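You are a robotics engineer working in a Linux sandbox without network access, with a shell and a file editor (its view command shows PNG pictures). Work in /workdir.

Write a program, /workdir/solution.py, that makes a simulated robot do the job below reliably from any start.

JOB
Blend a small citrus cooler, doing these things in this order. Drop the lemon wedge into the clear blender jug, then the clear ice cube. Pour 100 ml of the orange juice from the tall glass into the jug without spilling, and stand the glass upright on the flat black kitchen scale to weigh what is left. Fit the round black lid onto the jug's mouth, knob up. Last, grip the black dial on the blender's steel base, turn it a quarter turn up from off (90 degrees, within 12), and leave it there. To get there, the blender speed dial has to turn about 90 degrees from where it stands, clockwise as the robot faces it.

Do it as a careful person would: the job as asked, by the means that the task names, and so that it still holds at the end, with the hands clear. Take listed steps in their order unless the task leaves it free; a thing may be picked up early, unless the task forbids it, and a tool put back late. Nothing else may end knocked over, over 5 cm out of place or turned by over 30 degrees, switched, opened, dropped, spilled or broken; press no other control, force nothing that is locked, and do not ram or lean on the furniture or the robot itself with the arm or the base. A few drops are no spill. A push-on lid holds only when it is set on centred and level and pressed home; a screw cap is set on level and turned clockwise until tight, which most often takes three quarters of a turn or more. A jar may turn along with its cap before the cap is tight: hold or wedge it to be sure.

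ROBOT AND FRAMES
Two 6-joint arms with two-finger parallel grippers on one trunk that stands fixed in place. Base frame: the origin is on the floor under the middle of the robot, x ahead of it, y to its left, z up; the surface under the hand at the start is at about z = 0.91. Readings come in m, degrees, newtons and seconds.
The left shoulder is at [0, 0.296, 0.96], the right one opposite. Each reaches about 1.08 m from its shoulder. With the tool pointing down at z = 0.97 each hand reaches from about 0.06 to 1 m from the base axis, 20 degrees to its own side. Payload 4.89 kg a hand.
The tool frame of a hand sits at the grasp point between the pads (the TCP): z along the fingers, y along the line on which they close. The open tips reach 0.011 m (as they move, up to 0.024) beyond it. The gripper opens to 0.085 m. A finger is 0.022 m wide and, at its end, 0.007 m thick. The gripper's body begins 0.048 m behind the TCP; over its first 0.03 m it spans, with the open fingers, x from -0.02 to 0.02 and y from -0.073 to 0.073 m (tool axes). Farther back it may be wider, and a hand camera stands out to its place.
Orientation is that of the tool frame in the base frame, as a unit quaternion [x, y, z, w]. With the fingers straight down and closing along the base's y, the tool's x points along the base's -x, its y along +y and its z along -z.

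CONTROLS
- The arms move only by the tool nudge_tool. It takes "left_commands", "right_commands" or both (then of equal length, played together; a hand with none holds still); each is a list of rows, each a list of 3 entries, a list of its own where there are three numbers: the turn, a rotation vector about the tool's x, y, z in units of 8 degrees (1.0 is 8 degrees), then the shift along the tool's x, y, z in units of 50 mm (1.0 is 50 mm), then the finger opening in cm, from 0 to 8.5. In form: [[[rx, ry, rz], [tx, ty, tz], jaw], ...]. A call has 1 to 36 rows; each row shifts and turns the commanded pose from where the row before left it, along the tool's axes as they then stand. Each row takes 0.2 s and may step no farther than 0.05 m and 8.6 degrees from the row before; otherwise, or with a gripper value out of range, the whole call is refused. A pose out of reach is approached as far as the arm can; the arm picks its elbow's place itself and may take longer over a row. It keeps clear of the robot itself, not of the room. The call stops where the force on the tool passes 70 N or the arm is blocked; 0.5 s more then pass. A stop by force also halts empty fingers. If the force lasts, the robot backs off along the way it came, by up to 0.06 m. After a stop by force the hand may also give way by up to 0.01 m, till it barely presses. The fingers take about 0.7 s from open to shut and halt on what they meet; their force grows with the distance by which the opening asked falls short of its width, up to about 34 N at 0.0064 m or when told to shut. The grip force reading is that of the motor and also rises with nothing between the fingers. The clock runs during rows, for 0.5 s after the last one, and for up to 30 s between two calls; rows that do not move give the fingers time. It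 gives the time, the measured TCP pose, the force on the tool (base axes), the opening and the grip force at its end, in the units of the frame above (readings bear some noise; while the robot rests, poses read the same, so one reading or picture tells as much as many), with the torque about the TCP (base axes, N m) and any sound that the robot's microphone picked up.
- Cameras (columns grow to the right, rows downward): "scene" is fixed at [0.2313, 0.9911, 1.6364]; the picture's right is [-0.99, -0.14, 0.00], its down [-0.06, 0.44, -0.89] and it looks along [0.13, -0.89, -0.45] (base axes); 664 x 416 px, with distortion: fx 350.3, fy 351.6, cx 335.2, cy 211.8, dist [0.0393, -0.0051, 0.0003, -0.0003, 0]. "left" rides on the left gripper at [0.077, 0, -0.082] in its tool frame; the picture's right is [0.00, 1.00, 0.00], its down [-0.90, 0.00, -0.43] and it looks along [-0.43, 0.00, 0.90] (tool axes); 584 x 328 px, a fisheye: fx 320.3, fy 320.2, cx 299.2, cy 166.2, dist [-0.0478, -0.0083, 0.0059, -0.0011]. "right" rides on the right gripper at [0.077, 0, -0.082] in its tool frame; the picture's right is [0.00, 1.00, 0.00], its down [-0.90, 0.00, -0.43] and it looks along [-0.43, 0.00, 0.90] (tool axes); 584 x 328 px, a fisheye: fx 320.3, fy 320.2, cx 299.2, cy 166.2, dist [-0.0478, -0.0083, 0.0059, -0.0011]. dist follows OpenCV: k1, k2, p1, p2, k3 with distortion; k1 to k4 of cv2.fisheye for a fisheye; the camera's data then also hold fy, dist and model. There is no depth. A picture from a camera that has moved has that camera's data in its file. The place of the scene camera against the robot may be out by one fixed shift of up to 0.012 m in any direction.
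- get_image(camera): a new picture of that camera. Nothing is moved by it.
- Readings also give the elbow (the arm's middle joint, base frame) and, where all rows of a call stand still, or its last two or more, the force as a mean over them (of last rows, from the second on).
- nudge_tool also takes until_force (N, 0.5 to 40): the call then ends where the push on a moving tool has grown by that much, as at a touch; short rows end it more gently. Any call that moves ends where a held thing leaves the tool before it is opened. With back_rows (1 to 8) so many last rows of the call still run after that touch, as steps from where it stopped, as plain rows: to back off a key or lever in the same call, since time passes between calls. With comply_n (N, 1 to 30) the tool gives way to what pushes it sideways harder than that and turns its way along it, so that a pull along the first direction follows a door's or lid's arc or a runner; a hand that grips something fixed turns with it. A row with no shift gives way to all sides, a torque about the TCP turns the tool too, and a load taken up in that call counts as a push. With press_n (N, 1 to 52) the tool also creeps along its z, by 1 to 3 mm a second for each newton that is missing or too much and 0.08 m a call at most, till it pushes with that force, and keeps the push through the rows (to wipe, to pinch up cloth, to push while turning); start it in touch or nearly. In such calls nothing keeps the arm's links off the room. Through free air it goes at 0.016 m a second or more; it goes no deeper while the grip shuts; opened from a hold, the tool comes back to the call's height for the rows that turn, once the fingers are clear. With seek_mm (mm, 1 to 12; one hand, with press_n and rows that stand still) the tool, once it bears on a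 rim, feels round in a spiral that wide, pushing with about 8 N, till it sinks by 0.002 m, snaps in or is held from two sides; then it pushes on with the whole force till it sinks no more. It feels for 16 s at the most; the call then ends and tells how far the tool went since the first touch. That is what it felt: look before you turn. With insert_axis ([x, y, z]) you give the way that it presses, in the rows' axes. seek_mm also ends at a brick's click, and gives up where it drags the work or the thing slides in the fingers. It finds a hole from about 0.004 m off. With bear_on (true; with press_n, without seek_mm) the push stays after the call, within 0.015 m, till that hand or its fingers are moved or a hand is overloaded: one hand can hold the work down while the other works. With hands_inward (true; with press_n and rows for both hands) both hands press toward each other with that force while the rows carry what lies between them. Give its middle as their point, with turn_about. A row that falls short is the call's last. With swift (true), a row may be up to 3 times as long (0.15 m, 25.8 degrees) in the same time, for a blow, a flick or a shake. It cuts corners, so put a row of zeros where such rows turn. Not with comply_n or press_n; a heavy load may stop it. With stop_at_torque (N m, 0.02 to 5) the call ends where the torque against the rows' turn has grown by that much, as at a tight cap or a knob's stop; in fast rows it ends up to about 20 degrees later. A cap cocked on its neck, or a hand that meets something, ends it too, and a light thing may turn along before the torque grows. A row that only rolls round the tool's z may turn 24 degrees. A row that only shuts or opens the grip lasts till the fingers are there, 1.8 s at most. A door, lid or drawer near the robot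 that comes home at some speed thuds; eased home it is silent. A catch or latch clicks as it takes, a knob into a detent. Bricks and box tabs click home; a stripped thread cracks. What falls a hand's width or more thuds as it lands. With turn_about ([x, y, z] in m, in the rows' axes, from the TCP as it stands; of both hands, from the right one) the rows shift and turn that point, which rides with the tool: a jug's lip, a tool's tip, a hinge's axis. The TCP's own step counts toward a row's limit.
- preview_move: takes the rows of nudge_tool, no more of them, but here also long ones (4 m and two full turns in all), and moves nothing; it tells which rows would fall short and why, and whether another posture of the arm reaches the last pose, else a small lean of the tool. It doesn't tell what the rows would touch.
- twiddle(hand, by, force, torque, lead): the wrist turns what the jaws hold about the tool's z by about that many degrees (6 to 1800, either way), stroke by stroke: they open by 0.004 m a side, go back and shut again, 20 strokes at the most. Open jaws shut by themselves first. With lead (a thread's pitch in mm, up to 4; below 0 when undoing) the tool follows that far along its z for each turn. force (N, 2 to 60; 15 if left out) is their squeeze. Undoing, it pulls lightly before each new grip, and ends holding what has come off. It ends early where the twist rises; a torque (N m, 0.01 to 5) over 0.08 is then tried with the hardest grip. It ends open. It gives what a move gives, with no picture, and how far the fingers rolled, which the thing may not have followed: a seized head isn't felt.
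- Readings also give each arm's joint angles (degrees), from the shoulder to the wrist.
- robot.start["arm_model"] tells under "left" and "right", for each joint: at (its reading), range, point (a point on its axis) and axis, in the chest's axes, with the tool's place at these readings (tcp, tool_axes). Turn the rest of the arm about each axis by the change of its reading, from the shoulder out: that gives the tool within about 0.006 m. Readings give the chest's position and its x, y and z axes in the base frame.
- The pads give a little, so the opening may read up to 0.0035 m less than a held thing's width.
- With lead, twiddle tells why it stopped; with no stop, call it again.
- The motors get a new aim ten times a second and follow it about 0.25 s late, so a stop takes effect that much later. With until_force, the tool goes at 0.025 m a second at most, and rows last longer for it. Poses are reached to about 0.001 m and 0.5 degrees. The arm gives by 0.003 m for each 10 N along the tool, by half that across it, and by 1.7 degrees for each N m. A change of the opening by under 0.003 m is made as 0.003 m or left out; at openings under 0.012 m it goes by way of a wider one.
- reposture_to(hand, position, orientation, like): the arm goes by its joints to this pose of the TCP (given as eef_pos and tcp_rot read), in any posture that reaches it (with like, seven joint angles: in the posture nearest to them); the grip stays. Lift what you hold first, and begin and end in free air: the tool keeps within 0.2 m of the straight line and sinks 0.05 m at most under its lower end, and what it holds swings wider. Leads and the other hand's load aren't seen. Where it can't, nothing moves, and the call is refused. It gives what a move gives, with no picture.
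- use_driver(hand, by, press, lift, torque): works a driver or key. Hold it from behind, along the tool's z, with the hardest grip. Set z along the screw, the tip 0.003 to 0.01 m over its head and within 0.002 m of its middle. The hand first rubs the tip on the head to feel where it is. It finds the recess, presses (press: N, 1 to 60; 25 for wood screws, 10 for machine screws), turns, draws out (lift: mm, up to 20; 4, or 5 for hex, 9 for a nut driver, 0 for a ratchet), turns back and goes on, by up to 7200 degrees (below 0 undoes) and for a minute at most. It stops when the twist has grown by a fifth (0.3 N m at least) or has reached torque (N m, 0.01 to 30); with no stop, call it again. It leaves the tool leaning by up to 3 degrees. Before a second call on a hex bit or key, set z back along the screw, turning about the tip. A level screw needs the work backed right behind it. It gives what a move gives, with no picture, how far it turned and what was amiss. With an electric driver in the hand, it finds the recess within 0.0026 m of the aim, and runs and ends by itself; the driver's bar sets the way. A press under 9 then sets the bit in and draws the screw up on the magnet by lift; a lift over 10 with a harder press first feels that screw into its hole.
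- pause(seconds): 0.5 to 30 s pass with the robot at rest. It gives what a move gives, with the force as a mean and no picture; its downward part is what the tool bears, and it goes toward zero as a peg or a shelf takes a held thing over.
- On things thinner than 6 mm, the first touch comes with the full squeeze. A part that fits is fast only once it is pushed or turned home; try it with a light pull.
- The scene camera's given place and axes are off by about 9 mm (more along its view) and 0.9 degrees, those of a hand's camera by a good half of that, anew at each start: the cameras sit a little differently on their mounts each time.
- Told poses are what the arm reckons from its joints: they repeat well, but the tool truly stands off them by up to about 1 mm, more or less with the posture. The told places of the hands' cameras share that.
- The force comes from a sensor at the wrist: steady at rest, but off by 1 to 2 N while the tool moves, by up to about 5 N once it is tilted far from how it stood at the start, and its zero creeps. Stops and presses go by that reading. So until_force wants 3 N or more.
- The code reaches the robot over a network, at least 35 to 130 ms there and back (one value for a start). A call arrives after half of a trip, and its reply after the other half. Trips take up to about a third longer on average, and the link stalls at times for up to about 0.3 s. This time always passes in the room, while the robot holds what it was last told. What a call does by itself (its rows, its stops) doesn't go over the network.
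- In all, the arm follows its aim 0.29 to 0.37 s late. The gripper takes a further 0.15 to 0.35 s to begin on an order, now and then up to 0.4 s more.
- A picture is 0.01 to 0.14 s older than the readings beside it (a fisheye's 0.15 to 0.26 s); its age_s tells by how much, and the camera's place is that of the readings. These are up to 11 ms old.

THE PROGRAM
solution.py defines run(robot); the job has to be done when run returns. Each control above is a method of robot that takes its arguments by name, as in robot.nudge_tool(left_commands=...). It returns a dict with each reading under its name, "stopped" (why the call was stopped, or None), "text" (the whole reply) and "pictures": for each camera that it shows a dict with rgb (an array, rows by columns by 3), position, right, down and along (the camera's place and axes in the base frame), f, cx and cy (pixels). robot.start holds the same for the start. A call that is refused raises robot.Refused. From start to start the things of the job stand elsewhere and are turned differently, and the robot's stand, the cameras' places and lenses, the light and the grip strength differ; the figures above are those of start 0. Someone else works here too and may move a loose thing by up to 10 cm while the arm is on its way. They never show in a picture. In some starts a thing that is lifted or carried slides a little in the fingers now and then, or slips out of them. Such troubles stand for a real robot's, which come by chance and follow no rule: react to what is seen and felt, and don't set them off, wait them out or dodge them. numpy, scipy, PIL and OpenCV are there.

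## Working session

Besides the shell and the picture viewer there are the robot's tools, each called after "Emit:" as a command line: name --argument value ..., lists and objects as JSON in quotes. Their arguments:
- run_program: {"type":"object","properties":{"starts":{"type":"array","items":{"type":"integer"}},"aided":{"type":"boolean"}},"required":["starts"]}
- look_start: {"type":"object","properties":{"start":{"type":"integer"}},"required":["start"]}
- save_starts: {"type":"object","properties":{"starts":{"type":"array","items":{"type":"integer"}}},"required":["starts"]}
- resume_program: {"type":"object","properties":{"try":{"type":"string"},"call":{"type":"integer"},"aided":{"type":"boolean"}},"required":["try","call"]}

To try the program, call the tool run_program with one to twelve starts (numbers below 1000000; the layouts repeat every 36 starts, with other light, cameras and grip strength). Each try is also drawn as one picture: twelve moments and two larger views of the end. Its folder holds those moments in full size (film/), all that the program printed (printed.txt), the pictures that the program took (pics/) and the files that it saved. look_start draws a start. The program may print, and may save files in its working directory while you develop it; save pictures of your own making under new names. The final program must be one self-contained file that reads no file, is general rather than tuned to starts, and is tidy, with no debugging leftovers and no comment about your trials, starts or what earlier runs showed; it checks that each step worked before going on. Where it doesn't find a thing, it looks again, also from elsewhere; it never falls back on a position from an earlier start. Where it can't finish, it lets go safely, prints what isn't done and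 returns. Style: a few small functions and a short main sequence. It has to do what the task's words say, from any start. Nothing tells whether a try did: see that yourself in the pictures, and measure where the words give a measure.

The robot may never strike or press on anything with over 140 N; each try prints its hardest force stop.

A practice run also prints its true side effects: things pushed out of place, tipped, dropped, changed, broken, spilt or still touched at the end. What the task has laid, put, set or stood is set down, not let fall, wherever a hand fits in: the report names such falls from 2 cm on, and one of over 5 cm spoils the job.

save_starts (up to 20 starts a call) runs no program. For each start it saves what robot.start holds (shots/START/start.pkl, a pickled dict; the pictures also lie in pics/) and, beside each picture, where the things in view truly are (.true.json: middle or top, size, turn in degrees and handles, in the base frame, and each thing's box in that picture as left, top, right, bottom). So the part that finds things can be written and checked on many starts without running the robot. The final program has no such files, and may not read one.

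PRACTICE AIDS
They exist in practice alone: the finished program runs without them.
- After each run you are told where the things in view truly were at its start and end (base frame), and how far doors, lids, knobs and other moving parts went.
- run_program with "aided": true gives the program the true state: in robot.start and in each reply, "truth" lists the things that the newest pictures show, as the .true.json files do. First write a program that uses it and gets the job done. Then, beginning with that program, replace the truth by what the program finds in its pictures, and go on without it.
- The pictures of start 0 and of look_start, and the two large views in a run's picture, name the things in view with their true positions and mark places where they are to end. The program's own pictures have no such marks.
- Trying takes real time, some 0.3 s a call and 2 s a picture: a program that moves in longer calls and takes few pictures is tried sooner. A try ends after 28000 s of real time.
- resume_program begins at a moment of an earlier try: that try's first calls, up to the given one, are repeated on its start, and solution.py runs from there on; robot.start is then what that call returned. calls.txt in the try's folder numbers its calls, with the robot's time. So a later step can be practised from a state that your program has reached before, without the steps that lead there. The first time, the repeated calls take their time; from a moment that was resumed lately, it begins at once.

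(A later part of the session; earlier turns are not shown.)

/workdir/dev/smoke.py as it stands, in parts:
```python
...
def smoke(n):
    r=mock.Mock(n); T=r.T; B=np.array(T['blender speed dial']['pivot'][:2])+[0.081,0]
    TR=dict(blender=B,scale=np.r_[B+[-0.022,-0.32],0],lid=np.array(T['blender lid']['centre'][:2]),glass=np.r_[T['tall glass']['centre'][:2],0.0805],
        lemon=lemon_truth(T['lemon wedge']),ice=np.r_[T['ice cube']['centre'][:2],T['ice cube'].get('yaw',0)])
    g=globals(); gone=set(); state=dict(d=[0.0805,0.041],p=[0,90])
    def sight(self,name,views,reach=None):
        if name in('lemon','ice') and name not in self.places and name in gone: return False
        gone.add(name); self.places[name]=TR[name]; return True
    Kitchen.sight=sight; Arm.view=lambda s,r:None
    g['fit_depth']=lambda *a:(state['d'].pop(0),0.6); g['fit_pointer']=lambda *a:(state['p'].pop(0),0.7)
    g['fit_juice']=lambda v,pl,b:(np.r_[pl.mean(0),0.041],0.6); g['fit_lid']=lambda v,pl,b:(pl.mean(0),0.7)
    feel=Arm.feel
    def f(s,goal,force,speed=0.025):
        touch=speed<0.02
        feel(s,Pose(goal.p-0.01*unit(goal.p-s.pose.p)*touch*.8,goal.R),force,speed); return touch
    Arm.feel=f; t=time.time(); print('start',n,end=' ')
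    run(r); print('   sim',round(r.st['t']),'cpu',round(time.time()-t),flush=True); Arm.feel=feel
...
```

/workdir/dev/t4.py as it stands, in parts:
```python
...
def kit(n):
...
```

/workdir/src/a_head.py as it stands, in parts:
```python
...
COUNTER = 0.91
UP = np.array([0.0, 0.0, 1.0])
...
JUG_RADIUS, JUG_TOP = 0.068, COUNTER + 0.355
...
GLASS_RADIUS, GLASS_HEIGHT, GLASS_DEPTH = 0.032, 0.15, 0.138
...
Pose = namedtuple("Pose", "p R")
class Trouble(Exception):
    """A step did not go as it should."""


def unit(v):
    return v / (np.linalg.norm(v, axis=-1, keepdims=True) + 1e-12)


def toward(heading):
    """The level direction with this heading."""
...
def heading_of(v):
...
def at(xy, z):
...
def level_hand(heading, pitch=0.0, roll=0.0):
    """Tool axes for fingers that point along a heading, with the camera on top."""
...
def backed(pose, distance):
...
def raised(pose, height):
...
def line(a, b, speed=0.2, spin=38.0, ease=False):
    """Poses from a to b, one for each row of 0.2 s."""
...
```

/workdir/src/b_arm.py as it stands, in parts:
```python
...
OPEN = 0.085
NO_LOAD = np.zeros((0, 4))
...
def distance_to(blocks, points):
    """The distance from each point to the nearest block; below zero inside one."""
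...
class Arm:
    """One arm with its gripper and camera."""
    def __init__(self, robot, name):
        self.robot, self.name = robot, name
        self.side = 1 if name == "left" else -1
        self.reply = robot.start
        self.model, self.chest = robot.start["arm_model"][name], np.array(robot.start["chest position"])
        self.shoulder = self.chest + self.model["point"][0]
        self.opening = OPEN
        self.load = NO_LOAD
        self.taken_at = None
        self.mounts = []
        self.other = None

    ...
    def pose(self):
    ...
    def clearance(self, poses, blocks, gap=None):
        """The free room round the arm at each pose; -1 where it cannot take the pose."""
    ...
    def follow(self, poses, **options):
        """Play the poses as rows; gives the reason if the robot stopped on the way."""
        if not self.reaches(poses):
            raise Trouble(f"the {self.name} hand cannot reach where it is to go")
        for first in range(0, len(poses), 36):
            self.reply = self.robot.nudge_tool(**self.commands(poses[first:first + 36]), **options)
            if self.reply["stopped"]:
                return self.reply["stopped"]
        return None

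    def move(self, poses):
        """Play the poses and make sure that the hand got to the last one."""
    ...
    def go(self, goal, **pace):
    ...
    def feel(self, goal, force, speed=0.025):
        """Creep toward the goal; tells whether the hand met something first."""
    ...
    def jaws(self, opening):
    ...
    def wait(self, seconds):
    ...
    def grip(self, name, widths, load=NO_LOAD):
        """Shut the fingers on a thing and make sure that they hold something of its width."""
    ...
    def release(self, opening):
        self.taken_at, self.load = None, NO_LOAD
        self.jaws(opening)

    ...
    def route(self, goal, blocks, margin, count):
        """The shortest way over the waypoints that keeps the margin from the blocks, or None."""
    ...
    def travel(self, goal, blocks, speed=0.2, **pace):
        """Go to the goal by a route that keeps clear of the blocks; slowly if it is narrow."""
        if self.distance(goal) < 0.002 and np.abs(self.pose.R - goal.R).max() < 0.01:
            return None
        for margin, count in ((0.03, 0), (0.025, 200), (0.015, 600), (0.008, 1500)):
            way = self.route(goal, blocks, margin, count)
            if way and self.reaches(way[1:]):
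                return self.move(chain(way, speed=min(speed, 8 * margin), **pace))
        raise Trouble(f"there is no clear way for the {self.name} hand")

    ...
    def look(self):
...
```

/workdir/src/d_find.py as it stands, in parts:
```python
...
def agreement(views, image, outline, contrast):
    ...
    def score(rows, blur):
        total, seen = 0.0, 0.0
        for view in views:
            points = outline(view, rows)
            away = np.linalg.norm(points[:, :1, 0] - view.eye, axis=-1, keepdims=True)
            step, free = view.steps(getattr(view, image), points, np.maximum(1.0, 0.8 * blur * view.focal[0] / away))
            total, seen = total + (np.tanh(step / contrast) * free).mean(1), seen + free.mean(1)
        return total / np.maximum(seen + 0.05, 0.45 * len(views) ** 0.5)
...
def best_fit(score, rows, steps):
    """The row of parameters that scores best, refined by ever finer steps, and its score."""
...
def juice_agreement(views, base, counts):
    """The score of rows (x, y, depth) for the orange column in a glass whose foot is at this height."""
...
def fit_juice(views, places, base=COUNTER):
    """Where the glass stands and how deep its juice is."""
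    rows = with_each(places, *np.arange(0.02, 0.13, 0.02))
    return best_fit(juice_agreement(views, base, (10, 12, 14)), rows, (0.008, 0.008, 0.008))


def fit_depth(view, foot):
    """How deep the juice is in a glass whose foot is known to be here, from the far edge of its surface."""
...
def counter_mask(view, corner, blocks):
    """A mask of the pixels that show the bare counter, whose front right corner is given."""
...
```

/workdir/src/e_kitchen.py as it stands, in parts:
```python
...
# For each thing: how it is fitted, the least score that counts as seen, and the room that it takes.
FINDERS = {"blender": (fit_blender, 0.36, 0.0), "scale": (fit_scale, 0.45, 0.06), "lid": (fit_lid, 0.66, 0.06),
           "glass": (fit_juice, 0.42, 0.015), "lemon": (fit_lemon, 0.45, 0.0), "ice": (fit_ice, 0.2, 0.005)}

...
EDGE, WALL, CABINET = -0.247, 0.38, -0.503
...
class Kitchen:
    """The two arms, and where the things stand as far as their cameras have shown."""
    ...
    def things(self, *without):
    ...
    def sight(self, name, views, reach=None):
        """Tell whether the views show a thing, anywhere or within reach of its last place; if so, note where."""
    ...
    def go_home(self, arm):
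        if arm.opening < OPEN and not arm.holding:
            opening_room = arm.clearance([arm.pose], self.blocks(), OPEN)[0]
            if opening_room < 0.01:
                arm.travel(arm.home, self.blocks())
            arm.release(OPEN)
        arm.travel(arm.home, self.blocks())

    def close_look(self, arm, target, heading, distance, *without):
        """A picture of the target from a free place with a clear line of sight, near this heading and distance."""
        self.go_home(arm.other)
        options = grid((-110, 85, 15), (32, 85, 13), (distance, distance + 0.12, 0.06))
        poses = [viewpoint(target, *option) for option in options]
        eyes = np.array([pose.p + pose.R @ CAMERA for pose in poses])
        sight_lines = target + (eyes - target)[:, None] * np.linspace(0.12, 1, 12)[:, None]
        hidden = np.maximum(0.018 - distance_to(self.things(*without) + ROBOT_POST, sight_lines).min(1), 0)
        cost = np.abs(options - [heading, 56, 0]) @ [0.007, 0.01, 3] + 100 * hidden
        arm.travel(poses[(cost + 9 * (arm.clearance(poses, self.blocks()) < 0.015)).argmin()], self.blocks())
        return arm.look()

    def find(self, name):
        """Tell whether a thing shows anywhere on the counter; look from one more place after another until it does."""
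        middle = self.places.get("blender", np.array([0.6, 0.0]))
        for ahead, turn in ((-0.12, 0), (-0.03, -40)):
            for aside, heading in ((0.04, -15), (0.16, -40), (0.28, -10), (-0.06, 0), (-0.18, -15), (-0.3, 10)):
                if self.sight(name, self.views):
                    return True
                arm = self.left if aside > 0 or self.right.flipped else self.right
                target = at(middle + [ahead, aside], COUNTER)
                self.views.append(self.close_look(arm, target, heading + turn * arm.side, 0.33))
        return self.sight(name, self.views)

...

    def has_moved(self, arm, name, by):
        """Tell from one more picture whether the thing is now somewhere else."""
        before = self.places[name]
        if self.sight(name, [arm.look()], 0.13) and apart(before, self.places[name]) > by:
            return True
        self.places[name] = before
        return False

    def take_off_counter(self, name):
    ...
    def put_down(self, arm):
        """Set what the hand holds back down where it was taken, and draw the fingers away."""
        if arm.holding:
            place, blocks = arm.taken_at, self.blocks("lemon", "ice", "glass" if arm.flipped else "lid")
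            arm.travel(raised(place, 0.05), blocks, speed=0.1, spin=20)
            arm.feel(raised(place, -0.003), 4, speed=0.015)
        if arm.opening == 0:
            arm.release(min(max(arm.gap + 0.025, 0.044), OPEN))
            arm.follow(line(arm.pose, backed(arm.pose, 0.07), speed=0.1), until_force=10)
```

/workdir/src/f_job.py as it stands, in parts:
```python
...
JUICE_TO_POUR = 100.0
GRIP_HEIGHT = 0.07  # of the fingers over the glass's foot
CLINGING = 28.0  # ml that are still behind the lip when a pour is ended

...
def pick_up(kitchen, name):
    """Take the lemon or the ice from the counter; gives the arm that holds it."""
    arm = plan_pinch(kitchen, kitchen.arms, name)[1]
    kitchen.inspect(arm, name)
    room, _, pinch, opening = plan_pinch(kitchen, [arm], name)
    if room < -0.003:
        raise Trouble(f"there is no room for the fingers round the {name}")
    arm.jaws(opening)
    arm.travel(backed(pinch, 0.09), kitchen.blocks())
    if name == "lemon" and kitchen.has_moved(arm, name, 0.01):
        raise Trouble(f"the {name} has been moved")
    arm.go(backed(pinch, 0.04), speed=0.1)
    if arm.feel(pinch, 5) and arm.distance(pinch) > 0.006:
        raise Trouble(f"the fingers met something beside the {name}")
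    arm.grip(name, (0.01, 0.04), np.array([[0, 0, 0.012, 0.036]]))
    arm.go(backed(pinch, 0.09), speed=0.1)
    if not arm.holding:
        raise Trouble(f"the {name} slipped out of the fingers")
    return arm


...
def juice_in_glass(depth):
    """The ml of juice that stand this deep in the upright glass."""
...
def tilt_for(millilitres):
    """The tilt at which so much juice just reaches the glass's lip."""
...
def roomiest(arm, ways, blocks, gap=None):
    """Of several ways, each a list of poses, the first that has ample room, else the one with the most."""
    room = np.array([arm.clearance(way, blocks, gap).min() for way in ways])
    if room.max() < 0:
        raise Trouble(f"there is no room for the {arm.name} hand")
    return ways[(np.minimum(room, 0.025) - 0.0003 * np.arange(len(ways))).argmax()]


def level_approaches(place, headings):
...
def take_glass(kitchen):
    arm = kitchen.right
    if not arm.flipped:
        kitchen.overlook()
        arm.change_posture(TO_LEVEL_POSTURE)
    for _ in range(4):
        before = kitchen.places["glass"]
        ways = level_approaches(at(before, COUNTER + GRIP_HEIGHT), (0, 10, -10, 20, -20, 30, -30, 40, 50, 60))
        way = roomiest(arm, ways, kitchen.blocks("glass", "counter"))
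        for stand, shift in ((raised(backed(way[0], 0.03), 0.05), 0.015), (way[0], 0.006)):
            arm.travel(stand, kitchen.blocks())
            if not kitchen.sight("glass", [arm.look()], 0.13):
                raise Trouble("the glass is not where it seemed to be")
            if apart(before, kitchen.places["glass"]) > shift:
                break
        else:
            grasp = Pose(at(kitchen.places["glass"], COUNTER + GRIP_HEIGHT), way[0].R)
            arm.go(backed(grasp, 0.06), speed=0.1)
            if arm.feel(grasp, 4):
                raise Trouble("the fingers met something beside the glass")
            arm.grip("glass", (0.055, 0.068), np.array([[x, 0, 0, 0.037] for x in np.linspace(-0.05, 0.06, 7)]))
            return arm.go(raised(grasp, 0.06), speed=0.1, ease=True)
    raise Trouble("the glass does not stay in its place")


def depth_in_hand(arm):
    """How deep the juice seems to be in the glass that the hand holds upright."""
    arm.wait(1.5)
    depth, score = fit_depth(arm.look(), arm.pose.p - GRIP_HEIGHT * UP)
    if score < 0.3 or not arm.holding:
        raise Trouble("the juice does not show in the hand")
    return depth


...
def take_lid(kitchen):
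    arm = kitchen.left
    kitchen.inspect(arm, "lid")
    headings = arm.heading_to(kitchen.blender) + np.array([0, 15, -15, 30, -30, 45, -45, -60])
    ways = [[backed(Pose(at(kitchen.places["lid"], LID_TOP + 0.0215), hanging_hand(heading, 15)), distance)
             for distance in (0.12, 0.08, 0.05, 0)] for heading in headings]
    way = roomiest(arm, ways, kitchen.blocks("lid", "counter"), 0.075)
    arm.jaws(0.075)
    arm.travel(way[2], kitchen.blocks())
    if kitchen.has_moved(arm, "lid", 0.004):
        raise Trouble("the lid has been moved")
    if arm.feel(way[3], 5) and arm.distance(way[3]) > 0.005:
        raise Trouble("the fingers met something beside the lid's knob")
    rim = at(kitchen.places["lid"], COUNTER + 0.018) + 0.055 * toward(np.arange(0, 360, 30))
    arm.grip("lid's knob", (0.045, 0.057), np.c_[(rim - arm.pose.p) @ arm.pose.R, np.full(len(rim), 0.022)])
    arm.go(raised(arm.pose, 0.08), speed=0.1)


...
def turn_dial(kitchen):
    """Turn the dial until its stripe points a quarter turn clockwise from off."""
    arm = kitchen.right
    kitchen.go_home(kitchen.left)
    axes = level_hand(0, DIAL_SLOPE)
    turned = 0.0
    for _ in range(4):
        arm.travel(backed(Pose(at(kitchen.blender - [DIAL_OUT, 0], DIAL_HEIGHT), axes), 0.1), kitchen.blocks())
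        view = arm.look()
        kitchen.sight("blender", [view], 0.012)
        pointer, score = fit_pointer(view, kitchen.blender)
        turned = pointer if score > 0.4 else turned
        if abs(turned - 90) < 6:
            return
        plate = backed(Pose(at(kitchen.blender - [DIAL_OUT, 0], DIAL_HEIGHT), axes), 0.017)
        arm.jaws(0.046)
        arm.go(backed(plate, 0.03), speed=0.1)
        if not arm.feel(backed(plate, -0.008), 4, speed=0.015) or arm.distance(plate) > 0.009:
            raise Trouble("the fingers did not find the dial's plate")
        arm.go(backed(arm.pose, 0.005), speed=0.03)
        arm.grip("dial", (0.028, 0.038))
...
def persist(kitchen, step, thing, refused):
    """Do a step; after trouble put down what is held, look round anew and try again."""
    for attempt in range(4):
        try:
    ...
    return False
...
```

```bash
cd /workdir; python3 - <<'E'
def sub(f,*pairs):
    s=open(f).read()
    for a,b in zip(pairs[::2],pairs[1::2]):
        assert s.count(a)==1,(f,a,s.count(a)); s=s.replace(a,b)
    open(f,'w').write(s)
sub('src/a_head.py','''    """A step did not go as it should."""
''','''    """A step did not go as it should."""


class NoWay(Trouble):
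    """A move was not begun, for want of room or reach."""
''')
sub('src/b_arm.py',
'''        self.taken_at = None
        self.mounts = []''','''        self.taken_at = None
        self.slid = 0.0  # how far the held thing has slid down in the fingers
        self.mounts = []''',
'''raise Trouble(f"the {self.name} hand cannot reach''','''raise NoWay(f"the {self.name} hand cannot reach''',
'''            if self.reply["stopped"]:
                return self.reply["stopped"]
        return None
''','''            stopped = self.reply["stopped"]
            if stopped:
                if "left the tool" in stopped:
                    self.jaws(self.opening)
                return stopped
        return None
''',
'''        self.taken_at, self.load = None, NO_LOAD
''','''        self.taken_at, self.load, self.slid = None, NO_LOAD, 0.0
''',
'''((0.03, 0), (0.025, 200), (0.015, 600), (0.008, 1500))''','''((0.03, 0), (0.025, 200), (0.015, 0), (0.015, 600), (0.008, 0), (0.008, 1500))''',
'''raise Trouble(f"there is no clear way''','''raise NoWay(f"there is no clear way''')
sub('src/d_find.py',
'''    return best_fit(juice_agreement(views, base, (10, 12, 14)), rows, (0.008, 0.008, 0.008))
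''','''    row, score = best_fit(juice_agreement(views, base, (10, 12, 14)), rows, (0.008, 0.008, 0.008))
    return row, score * (row[2] > 0.025)
''')
sub('src/e_kitchen.py',
'(fit_scale, 0.45, 0.06)','(fit_scale, 0.3, 0.06)','(fit_lemon, 0.45, 0.0)','(fit_lemon, 0.35, 0.0)',
'''            for view in views:
                view.counter = counter_mask(view, self.blender + [EDGE, CABINET], self.things(name))
''','''            corner = self.blender + [EDGE - (0.04 if name == "lemon" else 0), CABINET]
            for view in views:
                view.counter = counter_mask(view, corner, self.things(name))
''',
'''        cost = np.abs(options - [heading, 56, 0]) @ [0.007, 0.01, 3] + 100 * hidden
        arm.travel(poses[(cost + 9 * (arm.clearance(poses, self.blocks()) < 0.015)).argmin()], self.blocks())
        return arm.look()
''','''        tried = sum(np.linalg.norm(eyes - view.eye, axis=1) < 0.08 for view in self.empty_views)
        cramped = arm.clearance(poses, self.blocks()) < 0.015
        cost = np.abs(options - [heading, 56, 0]) @ [0.007, 0.01, 3] + 100 * hidden + tried + 9 * cramped
        for choice in cost.argsort()[:5]:
            with suppress(NoWay):
                arm.travel(poses[choice], self.blocks())
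                return arm.look()
        raise NoWay(f"the {arm.name} hand has no place to look from")
''',
'''                self.views.append(self.close_look(arm, target, heading + turn * arm.side, 0.33))
''','''                with suppress(NoWay):
                    self.views.append(self.close_look(arm, target, heading + turn * arm.side, 0.33))
''',
'''    def has_moved(self, arm, name, by):
        """Tell from one more picture whether the thing is now somewhere else."""
        before = self.places[name]
        if self.sight(name, [arm.look()], 0.13) and''','''    def has_moved(self, view, name, by):
        """Tell whether the view shows the thing somewhere else; if so, note where."""
        before = self.places[name]
        if self.sight(name, [view], 0.13) and''',
'''arm.travel(raised(place, 0.05), blocks, speed=0.1, spin=20)''','''arm.travel(raised(place, 0.05 + arm.slid), blocks, speed=0.1, spin=20)''')
sub('src/f_job.py',
'''GRIP_HEIGHT = 0.07  # of the fingers over the glass's foot
CLINGING = 28.0 ''','''GRIP_HEIGHT = 0.07  # of the fingers over the glass's foot
CLINGING = 29.5 ''',
'''    if name == "lemon" and kitchen.has_moved(arm, name, 0.01):
        raise Trouble(f"the {name} has been moved")
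''','''    view = arm.look()
    if name == "lemon" and kitchen.has_moved(view, name, 0.01):
        raise Trouble(f"the {name} has been moved")
    for other in ("glass", "lid"):
        if kitchen.has_moved(view, other, 0.03) and arm.clearance([pinch], kitchen.blocks(name, "counter"))[0] < -0.003:
            raise Trouble(f"the {other} has been moved into the way")
''',
'''raise Trouble(f"there is no room for the {arm.name} hand")''','''raise NoWay(f"there is no room for the {arm.name} hand")''',
'''            arm.grip("glass", (0.055, 0.068), np.array([[x, 0, 0, 0.037] for x in np.linspace(-0.05, 0.06, 7)]))
            return arm.go(raised(grasp, 0.06), speed=0.1, ease=True)
''','''            arm.grip("glass", (0.055, 0.068))
            return arm.go(raised(grasp, 0.06), speed=0.1, ease=True)
''',
'''kitchen.has_moved(arm, "lid", 0.004)''','''kitchen.has_moved(arm.look(), "lid", 0.004)''',
'for attempt in range(4):','for attempt in range(5):')
s=open('src/f_job.py').read()
a=s.index('def depth_in_hand'); b=s.index('    arm.release(OPEN)\n    kitchen.take_off_counter("glass")')
s=s[:a]+'''def check_glass(arm, depth, least_slide=0.0):
    """Look at the upright glass in the hand. Juice that shows lower than this depth means that the glass has slid."""
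    arm.wait(1.5)
    seeming, score = fit_depth(arm.look(), arm.pose.p - GRIP_HEIGHT * UP)
    if not arm.holding:
        raise Trouble("the glass slipped out of the fingers")
    seeming = seeming if score > 0.3 else 0.0
    arm.slid = max(depth - seeming, least_slide)
    arm.load = np.array([[x - arm.slid, 0, 0, 0.037] for x in np.linspace(-GRIP_HEIGHT, 0.06, 8)])
    return seeming


def pouring_pose(jug, heading, slid, tilt):
    """The hand's pose that holds the glass at this tilt, its lip over the middle of the jug."""
    axes, upright = level_hand(heading, roll=tilt), np.cos(np.radians(tilt))
    lip = at(jug, JUG_TOP + 0.028 + 0.145 * upright + 0.055 * upright**4)
    return Pose(lip - axes @ [GLASS_HEIGHT - GRIP_HEIGHT - slid, GLASS_RADIUS, 0], axes)


def tilt_and_return(arm, pose_at, first, last):
    """Tilt briskly to where the juice nears the lip, slowly on to the last tilt, wait, and come back."""
    back = last - np.cumsum([3, 6, 7, 7, 6])
    for tilts in (np.r_[np.linspace(0, first, 19)[1:], [first] * 3],
                  np.r_[np.linspace(first, last, 19)[1:], [last] * 10, back],
                  np.linspace(back[-1], 0, 15)[1:]):
        arm.move([pose_at(tilt) for tilt in tilts])


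def pour(kitchen):
    """Tilt the glass to where the right amount is left in it; measure, and top up if too little has gone."""
    arm, jug = kitchen.right, kitchen.blender
    blocks, depth = kitchen.blocks("glass"), kitchen.places["glass"][2]
    if kitchen.juice_to_keep is None:
        kitchen.juice_to_keep = juice_in_glass(depth) - JUICE_TO_POUR
    depths = np.linspace(0, GLASS_DEPTH, 50)
    depth_to_keep = np.interp(kitchen.juice_to_keep, juice_in_glass(depths), depths)
    last = tilt_for(kitchen.juice_to_keep - CLINGING)
    check_glass(arm, depth)
    for top_ups in range(4):
        if juice_in_glass(depth) < kitchen.juice_to_keep + 12:
            return
        if top_ups > 2:
            raise Trouble("too little juice has gone into the jug")
        if arm.slid > 0.015:
            raise Trouble("the glass has slid down in the fingers")
        ways = [[pouring_pose(jug, heading, arm.slid, tilt) for tilt in range(0, 81, 10)]
                for heading in (45, 55, 35, 25, 15)]
        arm.travel(roomiest(arm, ways, blocks)[0], blocks, speed=0.12, spin=25)
        before = check_glass(arm, depth)
        if arm.slid > 0.025:
            raise Trouble("the glass has slid down in the fingers")
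        pose_at = partial(pouring_pose, jug, heading_of(arm.pose.R[:, 2]), arm.slid)
        tilt_and_return(arm, pose_at, tilt_for(juice_in_glass(depth)) - 6, last)
        depth -= before - check_glass(arm, depth_to_keep, arm.slid)
        last += np.clip(0.9 * (tilt_for(kitchen.juice_to_keep) - tilt_for(juice_in_glass(depth))), 0, 5)


def stand_on_scale(kitchen):
    arm, blocks = kitchen.right, kitchen.blocks("glass")
    above = GRIP_HEIGHT + arm.slid + 0.06
    stands = [[Pose(kitchen.pan - distance * toward(heading) + above * UP, level_hand(heading + 40))]
              for distance in (0.28, 0.24) for heading in (-40, -30, -50)]
    with suppress(NoWay):
        arm.travel(roomiest(arm, stands, blocks)[0], blocks, speed=0.12, spin=25)
        kitchen.has_moved(arm.look(), "scale", 0.015)
    pan = kitchen.pan + GRIP_HEIGHT * UP
    ways = level_approaches(pan, (-25, -15, -35, -5, -45, 5, 15))
    way = roomiest(arm, ways, kitchen.blocks("glass", "scale", "counter"), OPEN)
    arm.travel(raised(way[-1], arm.slid + 0.05), kitchen.blocks("glass"), speed=0.12, spin=25)
    if not arm.feel(raised(way[-1], -0.012), 4, speed=0.012) or not arm.holding:
        raise Trouble("the glass did not come to stand on the scale")
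'''+s[b:]
open('src/f_job.py','w').write(s)
E
cd dev; sed -i "s/d=\[0.0805,0.041\]/d=[0.0805,0.0805,0.041]/" smoke.py; sed -i "s/depth_in_hand/check_glass pick_up/" h1.py; time python3 smoke.py dev 5 13 31
```

```text
start 5 103 ml of juice are in the jug.
The job is done.
   sim 179 cpu 5
start 13 Traceback (most recent call last):
  File "/workdir/dev/smoke.py", line 24, in <module>
    if n.isdigit(): smoke(int(n))
                    ~~~~~^^^^^^^^
  File "/workdir/dev/smoke.py", line 22, in smoke
    run(r); print('   sim',round(r.st['t']),'cpu',round(time.time()-t),flush=True); Arm.feel=feel
    ~~~^^^
  File "<string>", line 50, in run
  File "<string>", line 46, in trace
KeyError: 'w'

real	0m5.766s
user	0m5.577s
sys	0m0.384s
```

```bash
cd /workdir; cat > dev/ed.py <<'E'
def sub(f,*pairs):
    f='/workdir/'+f; s=open(f).read()
    for a,b in zip(pairs[::2],pairs[1::2]):
        assert s.count(a)==1,(f,a,s.count(a)); s=s.replace(a,b)
    open(f,'w').write(s)
E
cd dev; python3 - <<'E'
from ed import sub
sub('src/f_job.py',
'def check_glass(arm, depth, least_slide=0.0):','def check_glass(arm, depth, most_slide=0.022):',
'max(depth - seeming, least_slide)','max(depth - seeming, arm.slid)',
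'''0.06, 8)])
    return seeming''','''0.06, 8)])
    if arm.slid > most_slide:
        raise Trouble("the glass has slid down in the fingers")
    return seeming''',
'''        if arm.slid > 0.015:
            raise Trouble("the glass has slid down in the fingers")
''','',
'''        if arm.slid > 0.025:
            raise Trouble("the glass has slid down in the fingers")
''','',
'check_glass(arm, depth_to_keep, arm.slid)','check_glass(arm, depth_to_keep, most_slide=np.inf)')
E
time python3 smoke.py dev 5;  time python3 smoke.py $(seq 0 35) 2>&1 | grep -v "^The job is done" | paste - - | cut -c1-200
```

```text
start 5 103 ml of juice are in the jug.
The job is done.
   sim 179 cpu 6
start 0 103 ml of juice are in the jug.	   sim 176 cpu 5
start 1 103 ml of juice are in the jug.	   sim 177 cpu 6
start 2 103 ml of juice are in the jug.	   sim 176 cpu 5
start 3 103 ml of juice are in the jug.	   sim 177 cpu 6
start 4 103 ml of juice are in the jug.	   sim 178 cpu 5
start 5 103 ml of juice are in the jug.	   sim 179 cpu 5
start 6 103 ml of juice are in the jug.	   sim 182 cpu 5
start 7 103 ml of juice are in the jug.	   sim 179 cpu 5
start 8 103 ml of juice are in the jug.	   sim 174 cpu 5
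start 9 103 ml of juice are in the jug.	   sim 177 cpu 5
start 10 103 ml of juice are in the jug.	   sim 179 cpu 5
start 11 103 ml of juice are in the jug.	   sim 181 cpu 5
start 12 103 ml of juice are in the jug.	   sim 176 cpu 5
start 13 103 ml of juice are in the jug.	   sim 177 cpu 11
start 14 103 ml of juice are in the jug.	   sim 177 cpu 5
start 15 103 ml of juice are in the jug.	   sim 178 cpu 5
start 16 103 ml of juice are in the jug.	   sim 177 cpu 5
start 17 103 ml of juice are in the jug.	   sim 176 cpu 5
start 18 103 ml of juice are in the jug.	   sim 179 cpu 5
start 19 103 ml of juice are in the jug.	   sim 181 cpu 6
start 20 103 ml of juice are in the jug.	   sim 178 cpu 5
start 21 103 ml of juice are in the jug.	   sim 185 cpu 5
start 22 103 ml of juice are in the jug.	   sim 178 cpu 5
start 23 103 ml of juice are in the jug.	   sim 182 cpu 6
start 24 103 ml of juice are in the jug.	   sim 177 cpu 5
start 25 103 ml of juice are in the jug.	   sim 179 cpu 6
start 26 103 ml of juice are in the jug.	   sim 182 cpu 6
start 27 103 ml of juice are in the jug.	   sim 176 cpu 6
start 28 103 ml of juice are in the jug.	   sim 176 cpu 6
start 29 103 ml of juice are in the jug.	   sim 176 cpu 6
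start 30 103 ml of juice are in the jug.	   sim 180 cpu 6
start 31 103 ml of juice are in the jug.	   sim 181 cpu 6
start 32 103 ml of juice are in the jug.	   sim 180 cpu 6
start 33 Trouble: there is no clear way for the right hand.	Trouble: there is no clear way for the right hand.
Trouble: there is no clear way for the right hand.	Trouble: there is no clear way for the right hand.
Trouble: there is no clear way for the right hand.	Not done: pour the juice and stand the glass on the scale; fit the lid; turn the dial.
   sim 69 cpu 29	start 34 103 ml of juice are in the jug.
   sim 179 cpu 6	start 35 103 ml of juice are in the jug.
   sim 176 cpu 5	
real	0m5.867s
user	0m5.668s
sys	0m0.384s

real	3m46.864s
user	3m35.554s
sys	0m11.373s
```

```bash
cd /workdir/dev; cat > u7.py <<'E'
import data
from t4 import *
from multiprocessing import Pool
import traceback
def prep(B):
    r,k=kit(5); r.check=False
    k.places=dict(blender=B,scale=np.r_[B+[-0.022,-0.32],0],lid=B+[-0.1,0.25])
    Arm.view=lambda s,r:None; Kitchen.sight=lambda *a:True
    for arm in k.arms:
        if arm.side<0: r.st['right_joint angles']=[51,-25,0,114,-1,-141,0]; arm.reply=r.st
        h=arm.home; r.st[arm.name+'_eef_pos']=h.p.tolist(); r.st[arm.name+'_tcp_rot']=Rotation.from_matrix(h.R).as_quat().tolist(); arm.reply=r.st
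    return r,k
def job(a):
    B,g=map(np.array,a); r,k=prep(B); k.places['glass']=np.r_[B+g,0.0805]
    if distance_to(k.things('glass'),at(B+g,COUNTER)[None])[0]<0.036: return ' '
    d=[0.0805,0.0805,0.041]; data.fit_depth=lambda *a:(d.pop(0),0.6)
    r.hold={}; nt=r.nudge_tool
    def nudge(**kw):
        st=nt(**kw)
        if st['right_finger_gap']<0.07: st['right_finger_gap']=0.0624
        return st
    r.nudge_tool=nudge
    Arm.feel=lambda s,goal,force,speed=0.025:(s.follow(line(s.pose,goal)),False)[1]
    try: take_glass(k)
    except Trouble as e: return 'R' if 'no room' in str(e) else 'W'
    try: pour(k)
    except Trouble as e: return 'P'
    return '.'
if __name__=='__main__':
    xs=np.arange(0.06,-0.23,-0.035); ys=np.arange(0.14,-0.44,-0.035)
    with Pool(2) as p:
        for B in eval(sys.argv[1]):
            R=p.map(job,[(B,(x,y)) for x in xs for y in ys],1); print(B,'y from',ys[0],'to',ys[-1].round(3))
            for i,x in enumerate(xs): print('%6.3f'%x,' '.join(R[i*len(ys):(i+1)*len(ys)]),flush=True)
E
OMP_NUM_THREADS=1 timeout 570 python3 u7.py "[(0.55,0.07),(0.55,0.02),(0.65,0.12)]"
```

```text
(0.55, 0.07) y from 0.14 to -0.42
 0.060 R               . .              
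 0.025 R               . .              
-0.010 R               . .              
-0.045 .               . .              
-0.080 . .           . . .              
-0.115 . . W       . . . .              
-0.150 . . . . W W W . . .              
-0.185 . . . . . . . W W W . . . W W R R
-0.220 . . W . . . . . . . . W W R R R R
(0.55, 0.02) y from 0.14 to -0.42
 0.060 R               . .              
 0.025 R               . .              
-0.010 R               . .              
-0.045 .               . .              
-0.080 . .           W . .              
-0.115 . W .       . . . .              
-0.150 . . . W W W . . . .              
-0.185 . . . . . . W W W . . . W R W R R
-0.220 . W . . . . . . . W W W R R R R R
(0.65, 0.12) y from 0.14 to -0.42
 0.060 R               . .              
 0.025 R               . .              
-0.010 .               . .              
-0.045 W               . .              
-0.080 . .           . . .              
-0.115 . . .       . . . .              
-0.150 . . . . . . . . . .              
-0.185 W . . . . . . . . . . . . . . . .
-0.220 . . . . W . . . . . . . . . . . .
```

```bash
cd /workdir/dev; cat > u8.py <<'E'
from u7 import *
for B,g in (((0.55,0.07),(-0.192,-0.219)),((0.55,0.07),(-0.15,-0.035)),((0.55,0.07),(-0.22,-0.25)),((0.55,0.07),(-0.22,-0.32)),((0.65,0.12),(-0.22,0.0))):
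    B=np.array(B); r,k=prep(B); k.places['glass']=np.r_[B+g,0.0805]; a=k.right; print(B+g)
    H=(0, 10, -10, 20, -20, 30, -30, 40, 50, 60)
    ways = level_approaches(at(B+g, COUNTER + GRIP_HEIGHT), H)
    for h,way in zip(H,ways):
        far=raised(backed(way[0], 0.03), 0.05)
        print(h,a.clearance(way,k.blocks('glass','counter')).round(3),a.clearance([far,way[0]],k.blocks()).round(3),[len(a.route(far,k.blocks(),m,c) or []) for m,c in ((0.03, 0), (0.015, 0),(0.008,0))])
E
python3 u8.py
```

```text
[ 0.358 -0.149]
0 [0.106 0.117 0.09  0.065] [-1.     0.058] [0, 0, 0]
10 [0.137 0.109 0.082 0.059] [0.085 0.058] [2, 2, 2]
-10 [-1.    -1.     0.097  0.071] [-1. -1.] [0, 0, 0]
20 [-1.    -1.     0.075  0.053] [-1. -1.] [0, 0, 0]
-20 [-1. -1. -1. -1.] [-1. -1.] [0, 0, 0]
30 [-1. -1. -1. -1.] [-1. -1.] [0, 0, 0]
-30 [-1. -1. -1. -1.] [-1. -1.] [0, 0, 0]
40 [-1. -1. -1. -1.] [-1. -1.] [0, 0, 0]
50 [-1. -1. -1. -1.] [-1. -1.] [0, 0, 0]
60 [-1. -1. -1. -1.] [-1. -1.] [0, 0, 0]
[0.4   0.035]
0 [0.08  0.092 0.062 0.032] [-1.     0.058] [0, 0, 0]
10 [0.083 0.098 0.069 0.04 ] [0.055 0.055] [2, 2, 2]
-10 [-1.    -1.    -1.     0.024] [-1. -1.] [0, 0, 0]
20 [0.116 0.104 0.076 0.048] [0.085 0.053] [2, 2, 2]
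-20 [-1. -1. -1. -1.] [-1. -1.] [0, 0, 0]
30 [0.126 0.107 0.078 0.048] [0.085 0.049] [2, 2, 2]
-30 [-1. -1. -1. -1.] [-1. -1.] [0, 0, 0]
40 [0.104 0.1   0.07  0.04 ] [0.085 0.045] [2, 2, 2]
50 [0.057 0.069 0.062 0.032] [0.061 0.035] [2, 2, 2]
60 [0.015 0.025 0.053 0.024] [0.036 0.015] [2, 2, 2]
[ 0.33 -0.18]
0 [0.117 0.132 0.115 0.088] [-1.     0.058] [0, 0, 0]
10 [0.164 0.135 0.108 0.081] [0.085 0.058] [2, 2, 2]
-10 [-1.    -1.     0.113  0.086] [-1. -1.] [0, 0, 0]
20 [-1. -1. -1. -1.] [-1. -1.] [0, 0, 0]
-20 [-1. -1. -1. -1.] [-1. -1.] [0, 0, 0]
30 [-1. -1. -1. -1.] [-1. -1.] [0, 0, 0]
-30 [-1. -1. -1. -1.] [-1. -1.] [0, 0, 0]
40 [-1. -1. -1. -1.] [-1. -1.] [0, 0, 0]
50 [-1. -1. -1. -1.] [-1. -1.] [0, 0, 0]
60 [-1. -1. -1. -1.] [-1. -1.] [0, 0, 0]
[ 0.33 -0.25]
0 [ 0.143 -1.    -1.    -1.   ] [-1.     0.058] [0, 0, 0]
10 [-1. -1. -1. -1.] [-1. -1.] [0, 0, 0]
-10 [-1.     0.135  0.108  0.081] [-1. -1.] [0, 0, 0]
20 [-1. -1. -1. -1.] [-1. -1.] [0, 0, 0]
-20 [-1.    -1.    -1.     0.075] [-1. -1.] [0, 0, 0]
30 [-1. -1. -1. -1.] [-1. -1.] [0, 0, 0]
-30 [-1. -1. -1. -1.] [-1. -1.] [0, 0, 0]
40 [-1. -1. -1. -1.] [-1. -1.] [0, 0, 0]
50 [-1. -1. -1. -1.] [-1. -1.] [0, 0, 0]
60 [-1. -1. -1. -1.] [-1. -1.] [0, 0, 0]
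[0.43 0.12]
0 [0.038 0.057 0.079 0.102] [-1.     0.038] [0, 0, 0]
10 [0.084 0.095 0.109 0.101] [0.063 0.058] [2, 2, 2]
-10 [-1. -1. -1. -1.] [-1. -1.] [0, 0, 0]
20 [0.119 0.115 0.114 0.093] [0.085 0.058] [2, 2, 2]
-20 [-1. -1. -1. -1.] [-1. -1.] [0, 0, 0]
30 [0.133 0.126 0.115 0.085] [0.085 0.058] [2, 2, 2]
-30 [-1. -1. -1. -1.] [-1. -1.] [0, 0, 0]
40 [0.144 0.135 0.106 0.078] [0.085 0.058] [2, 2, 2]
50 [0.123 0.124 0.097 0.071] [0.085 0.054] [2, 2, 2]
60 [0.07  0.084 0.088 0.066] [0.069 0.049] [2, 2, 2]
```

```bash
cd /workdir/dev; python3 - <<'E'
from ed import sub
sub('src/f_job.py',
'''        ways = level_approaches(at(before, COUNTER + GRIP_HEIGHT), (0, 10, -10, 20, -20, 30, -30, 40, 50, 60))
        way = roomiest(arm, ways, kitchen.blocks("glass", "counter"))
        for stand, shift in ((raised(backed(way[0], 0.03), 0.05), 0.015), (way[0], 0.006)):
''','''        ways = level_approaches(at(before, COUNTER + GRIP_HEIGHT), sorted(range(-35, 65, 5), key=abs))
        ways = [[raised(backed(way[0], farther), 0.05)] + way for farther in (0.03, -0.01) for way in ways]
        way = roomiest(arm, ways, kitchen.blocks("glass", "counter"))
        for stand, shift in zip(way, (0.015, 0.006)):
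''',
'0.0003 * np.arange(len(ways))','np.linspace(0, 0.004, len(ways))')
E
OMP_NUM_THREADS=1 timeout 570 python3 u7.py "[(0.55,0.07),(0.55,0.02),(0.6,0.02),(0.65,0.12)]"; python3 smoke.py 33
```

```text
(0.55, 0.07) y from 0.14 to -0.42
 0.060 R               . .              
 0.025 R               . .              
-0.010 R               . .              
-0.045 .               . .              
-0.080 . .           . . .              
-0.115 . . .       . . . .              
-0.150 . . . . . . . . . .              
-0.185 . . . . . . . . . . . . . . . . R
-0.220 . . . . . . . . . . . . . . R R R
(0.55, 0.02) y from 0.14 to -0.42
 0.060 R               . .              
 0.025 R               . .              
-0.010 R               . .              
-0.045 .               . .              
-0.080 . .           . . .              
-0.115 . . .       . . . .              
-0.150 . . . . . . . . . .              
-0.185 . . . . . . . . . . . . . . . R R
-0.220 . . . . . . . . . . . . . R R R R
(0.6, 0.02) y from 0.14 to -0.42
 0.060 R               . .              
 0.025 R               . .              
-0.010 .               . .              
-0.045 .               . .              
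-0.080 . .           . . .              
-0.115 . . .       . . . .              
-0.150 . . . . . . . . . .              
-0.185 . . . . . . . . . . . . . . . . .
-0.220 . . . . . . . . . . . . . . . . R
(0.65, 0.12) y from 0.14 to -0.42
 0.060 R               . .              
 0.025 R               . .              
-0.010 .               . .              
-0.045 .               . .              
-0.080 . .           . . .              
-0.115 . . .       . . . .              
-0.150 . . . . . . . . . .              
-0.185 . . . . . . . . . . . . . . . . .
-0.220 . . . . . . . . . . . . . . . . .
start 33 103 ml of juice are in the jug.
The job is done.
   sim 177 cpu 5
```

```bash
cd /workdir; cat src/*.py dev/h1.py > solution.py; cd dev; python3 smoke.py dev 13
```

```text
start 13 103 ml of juice are in the jug.
The job is done.
   sim 177 cpu 11
```

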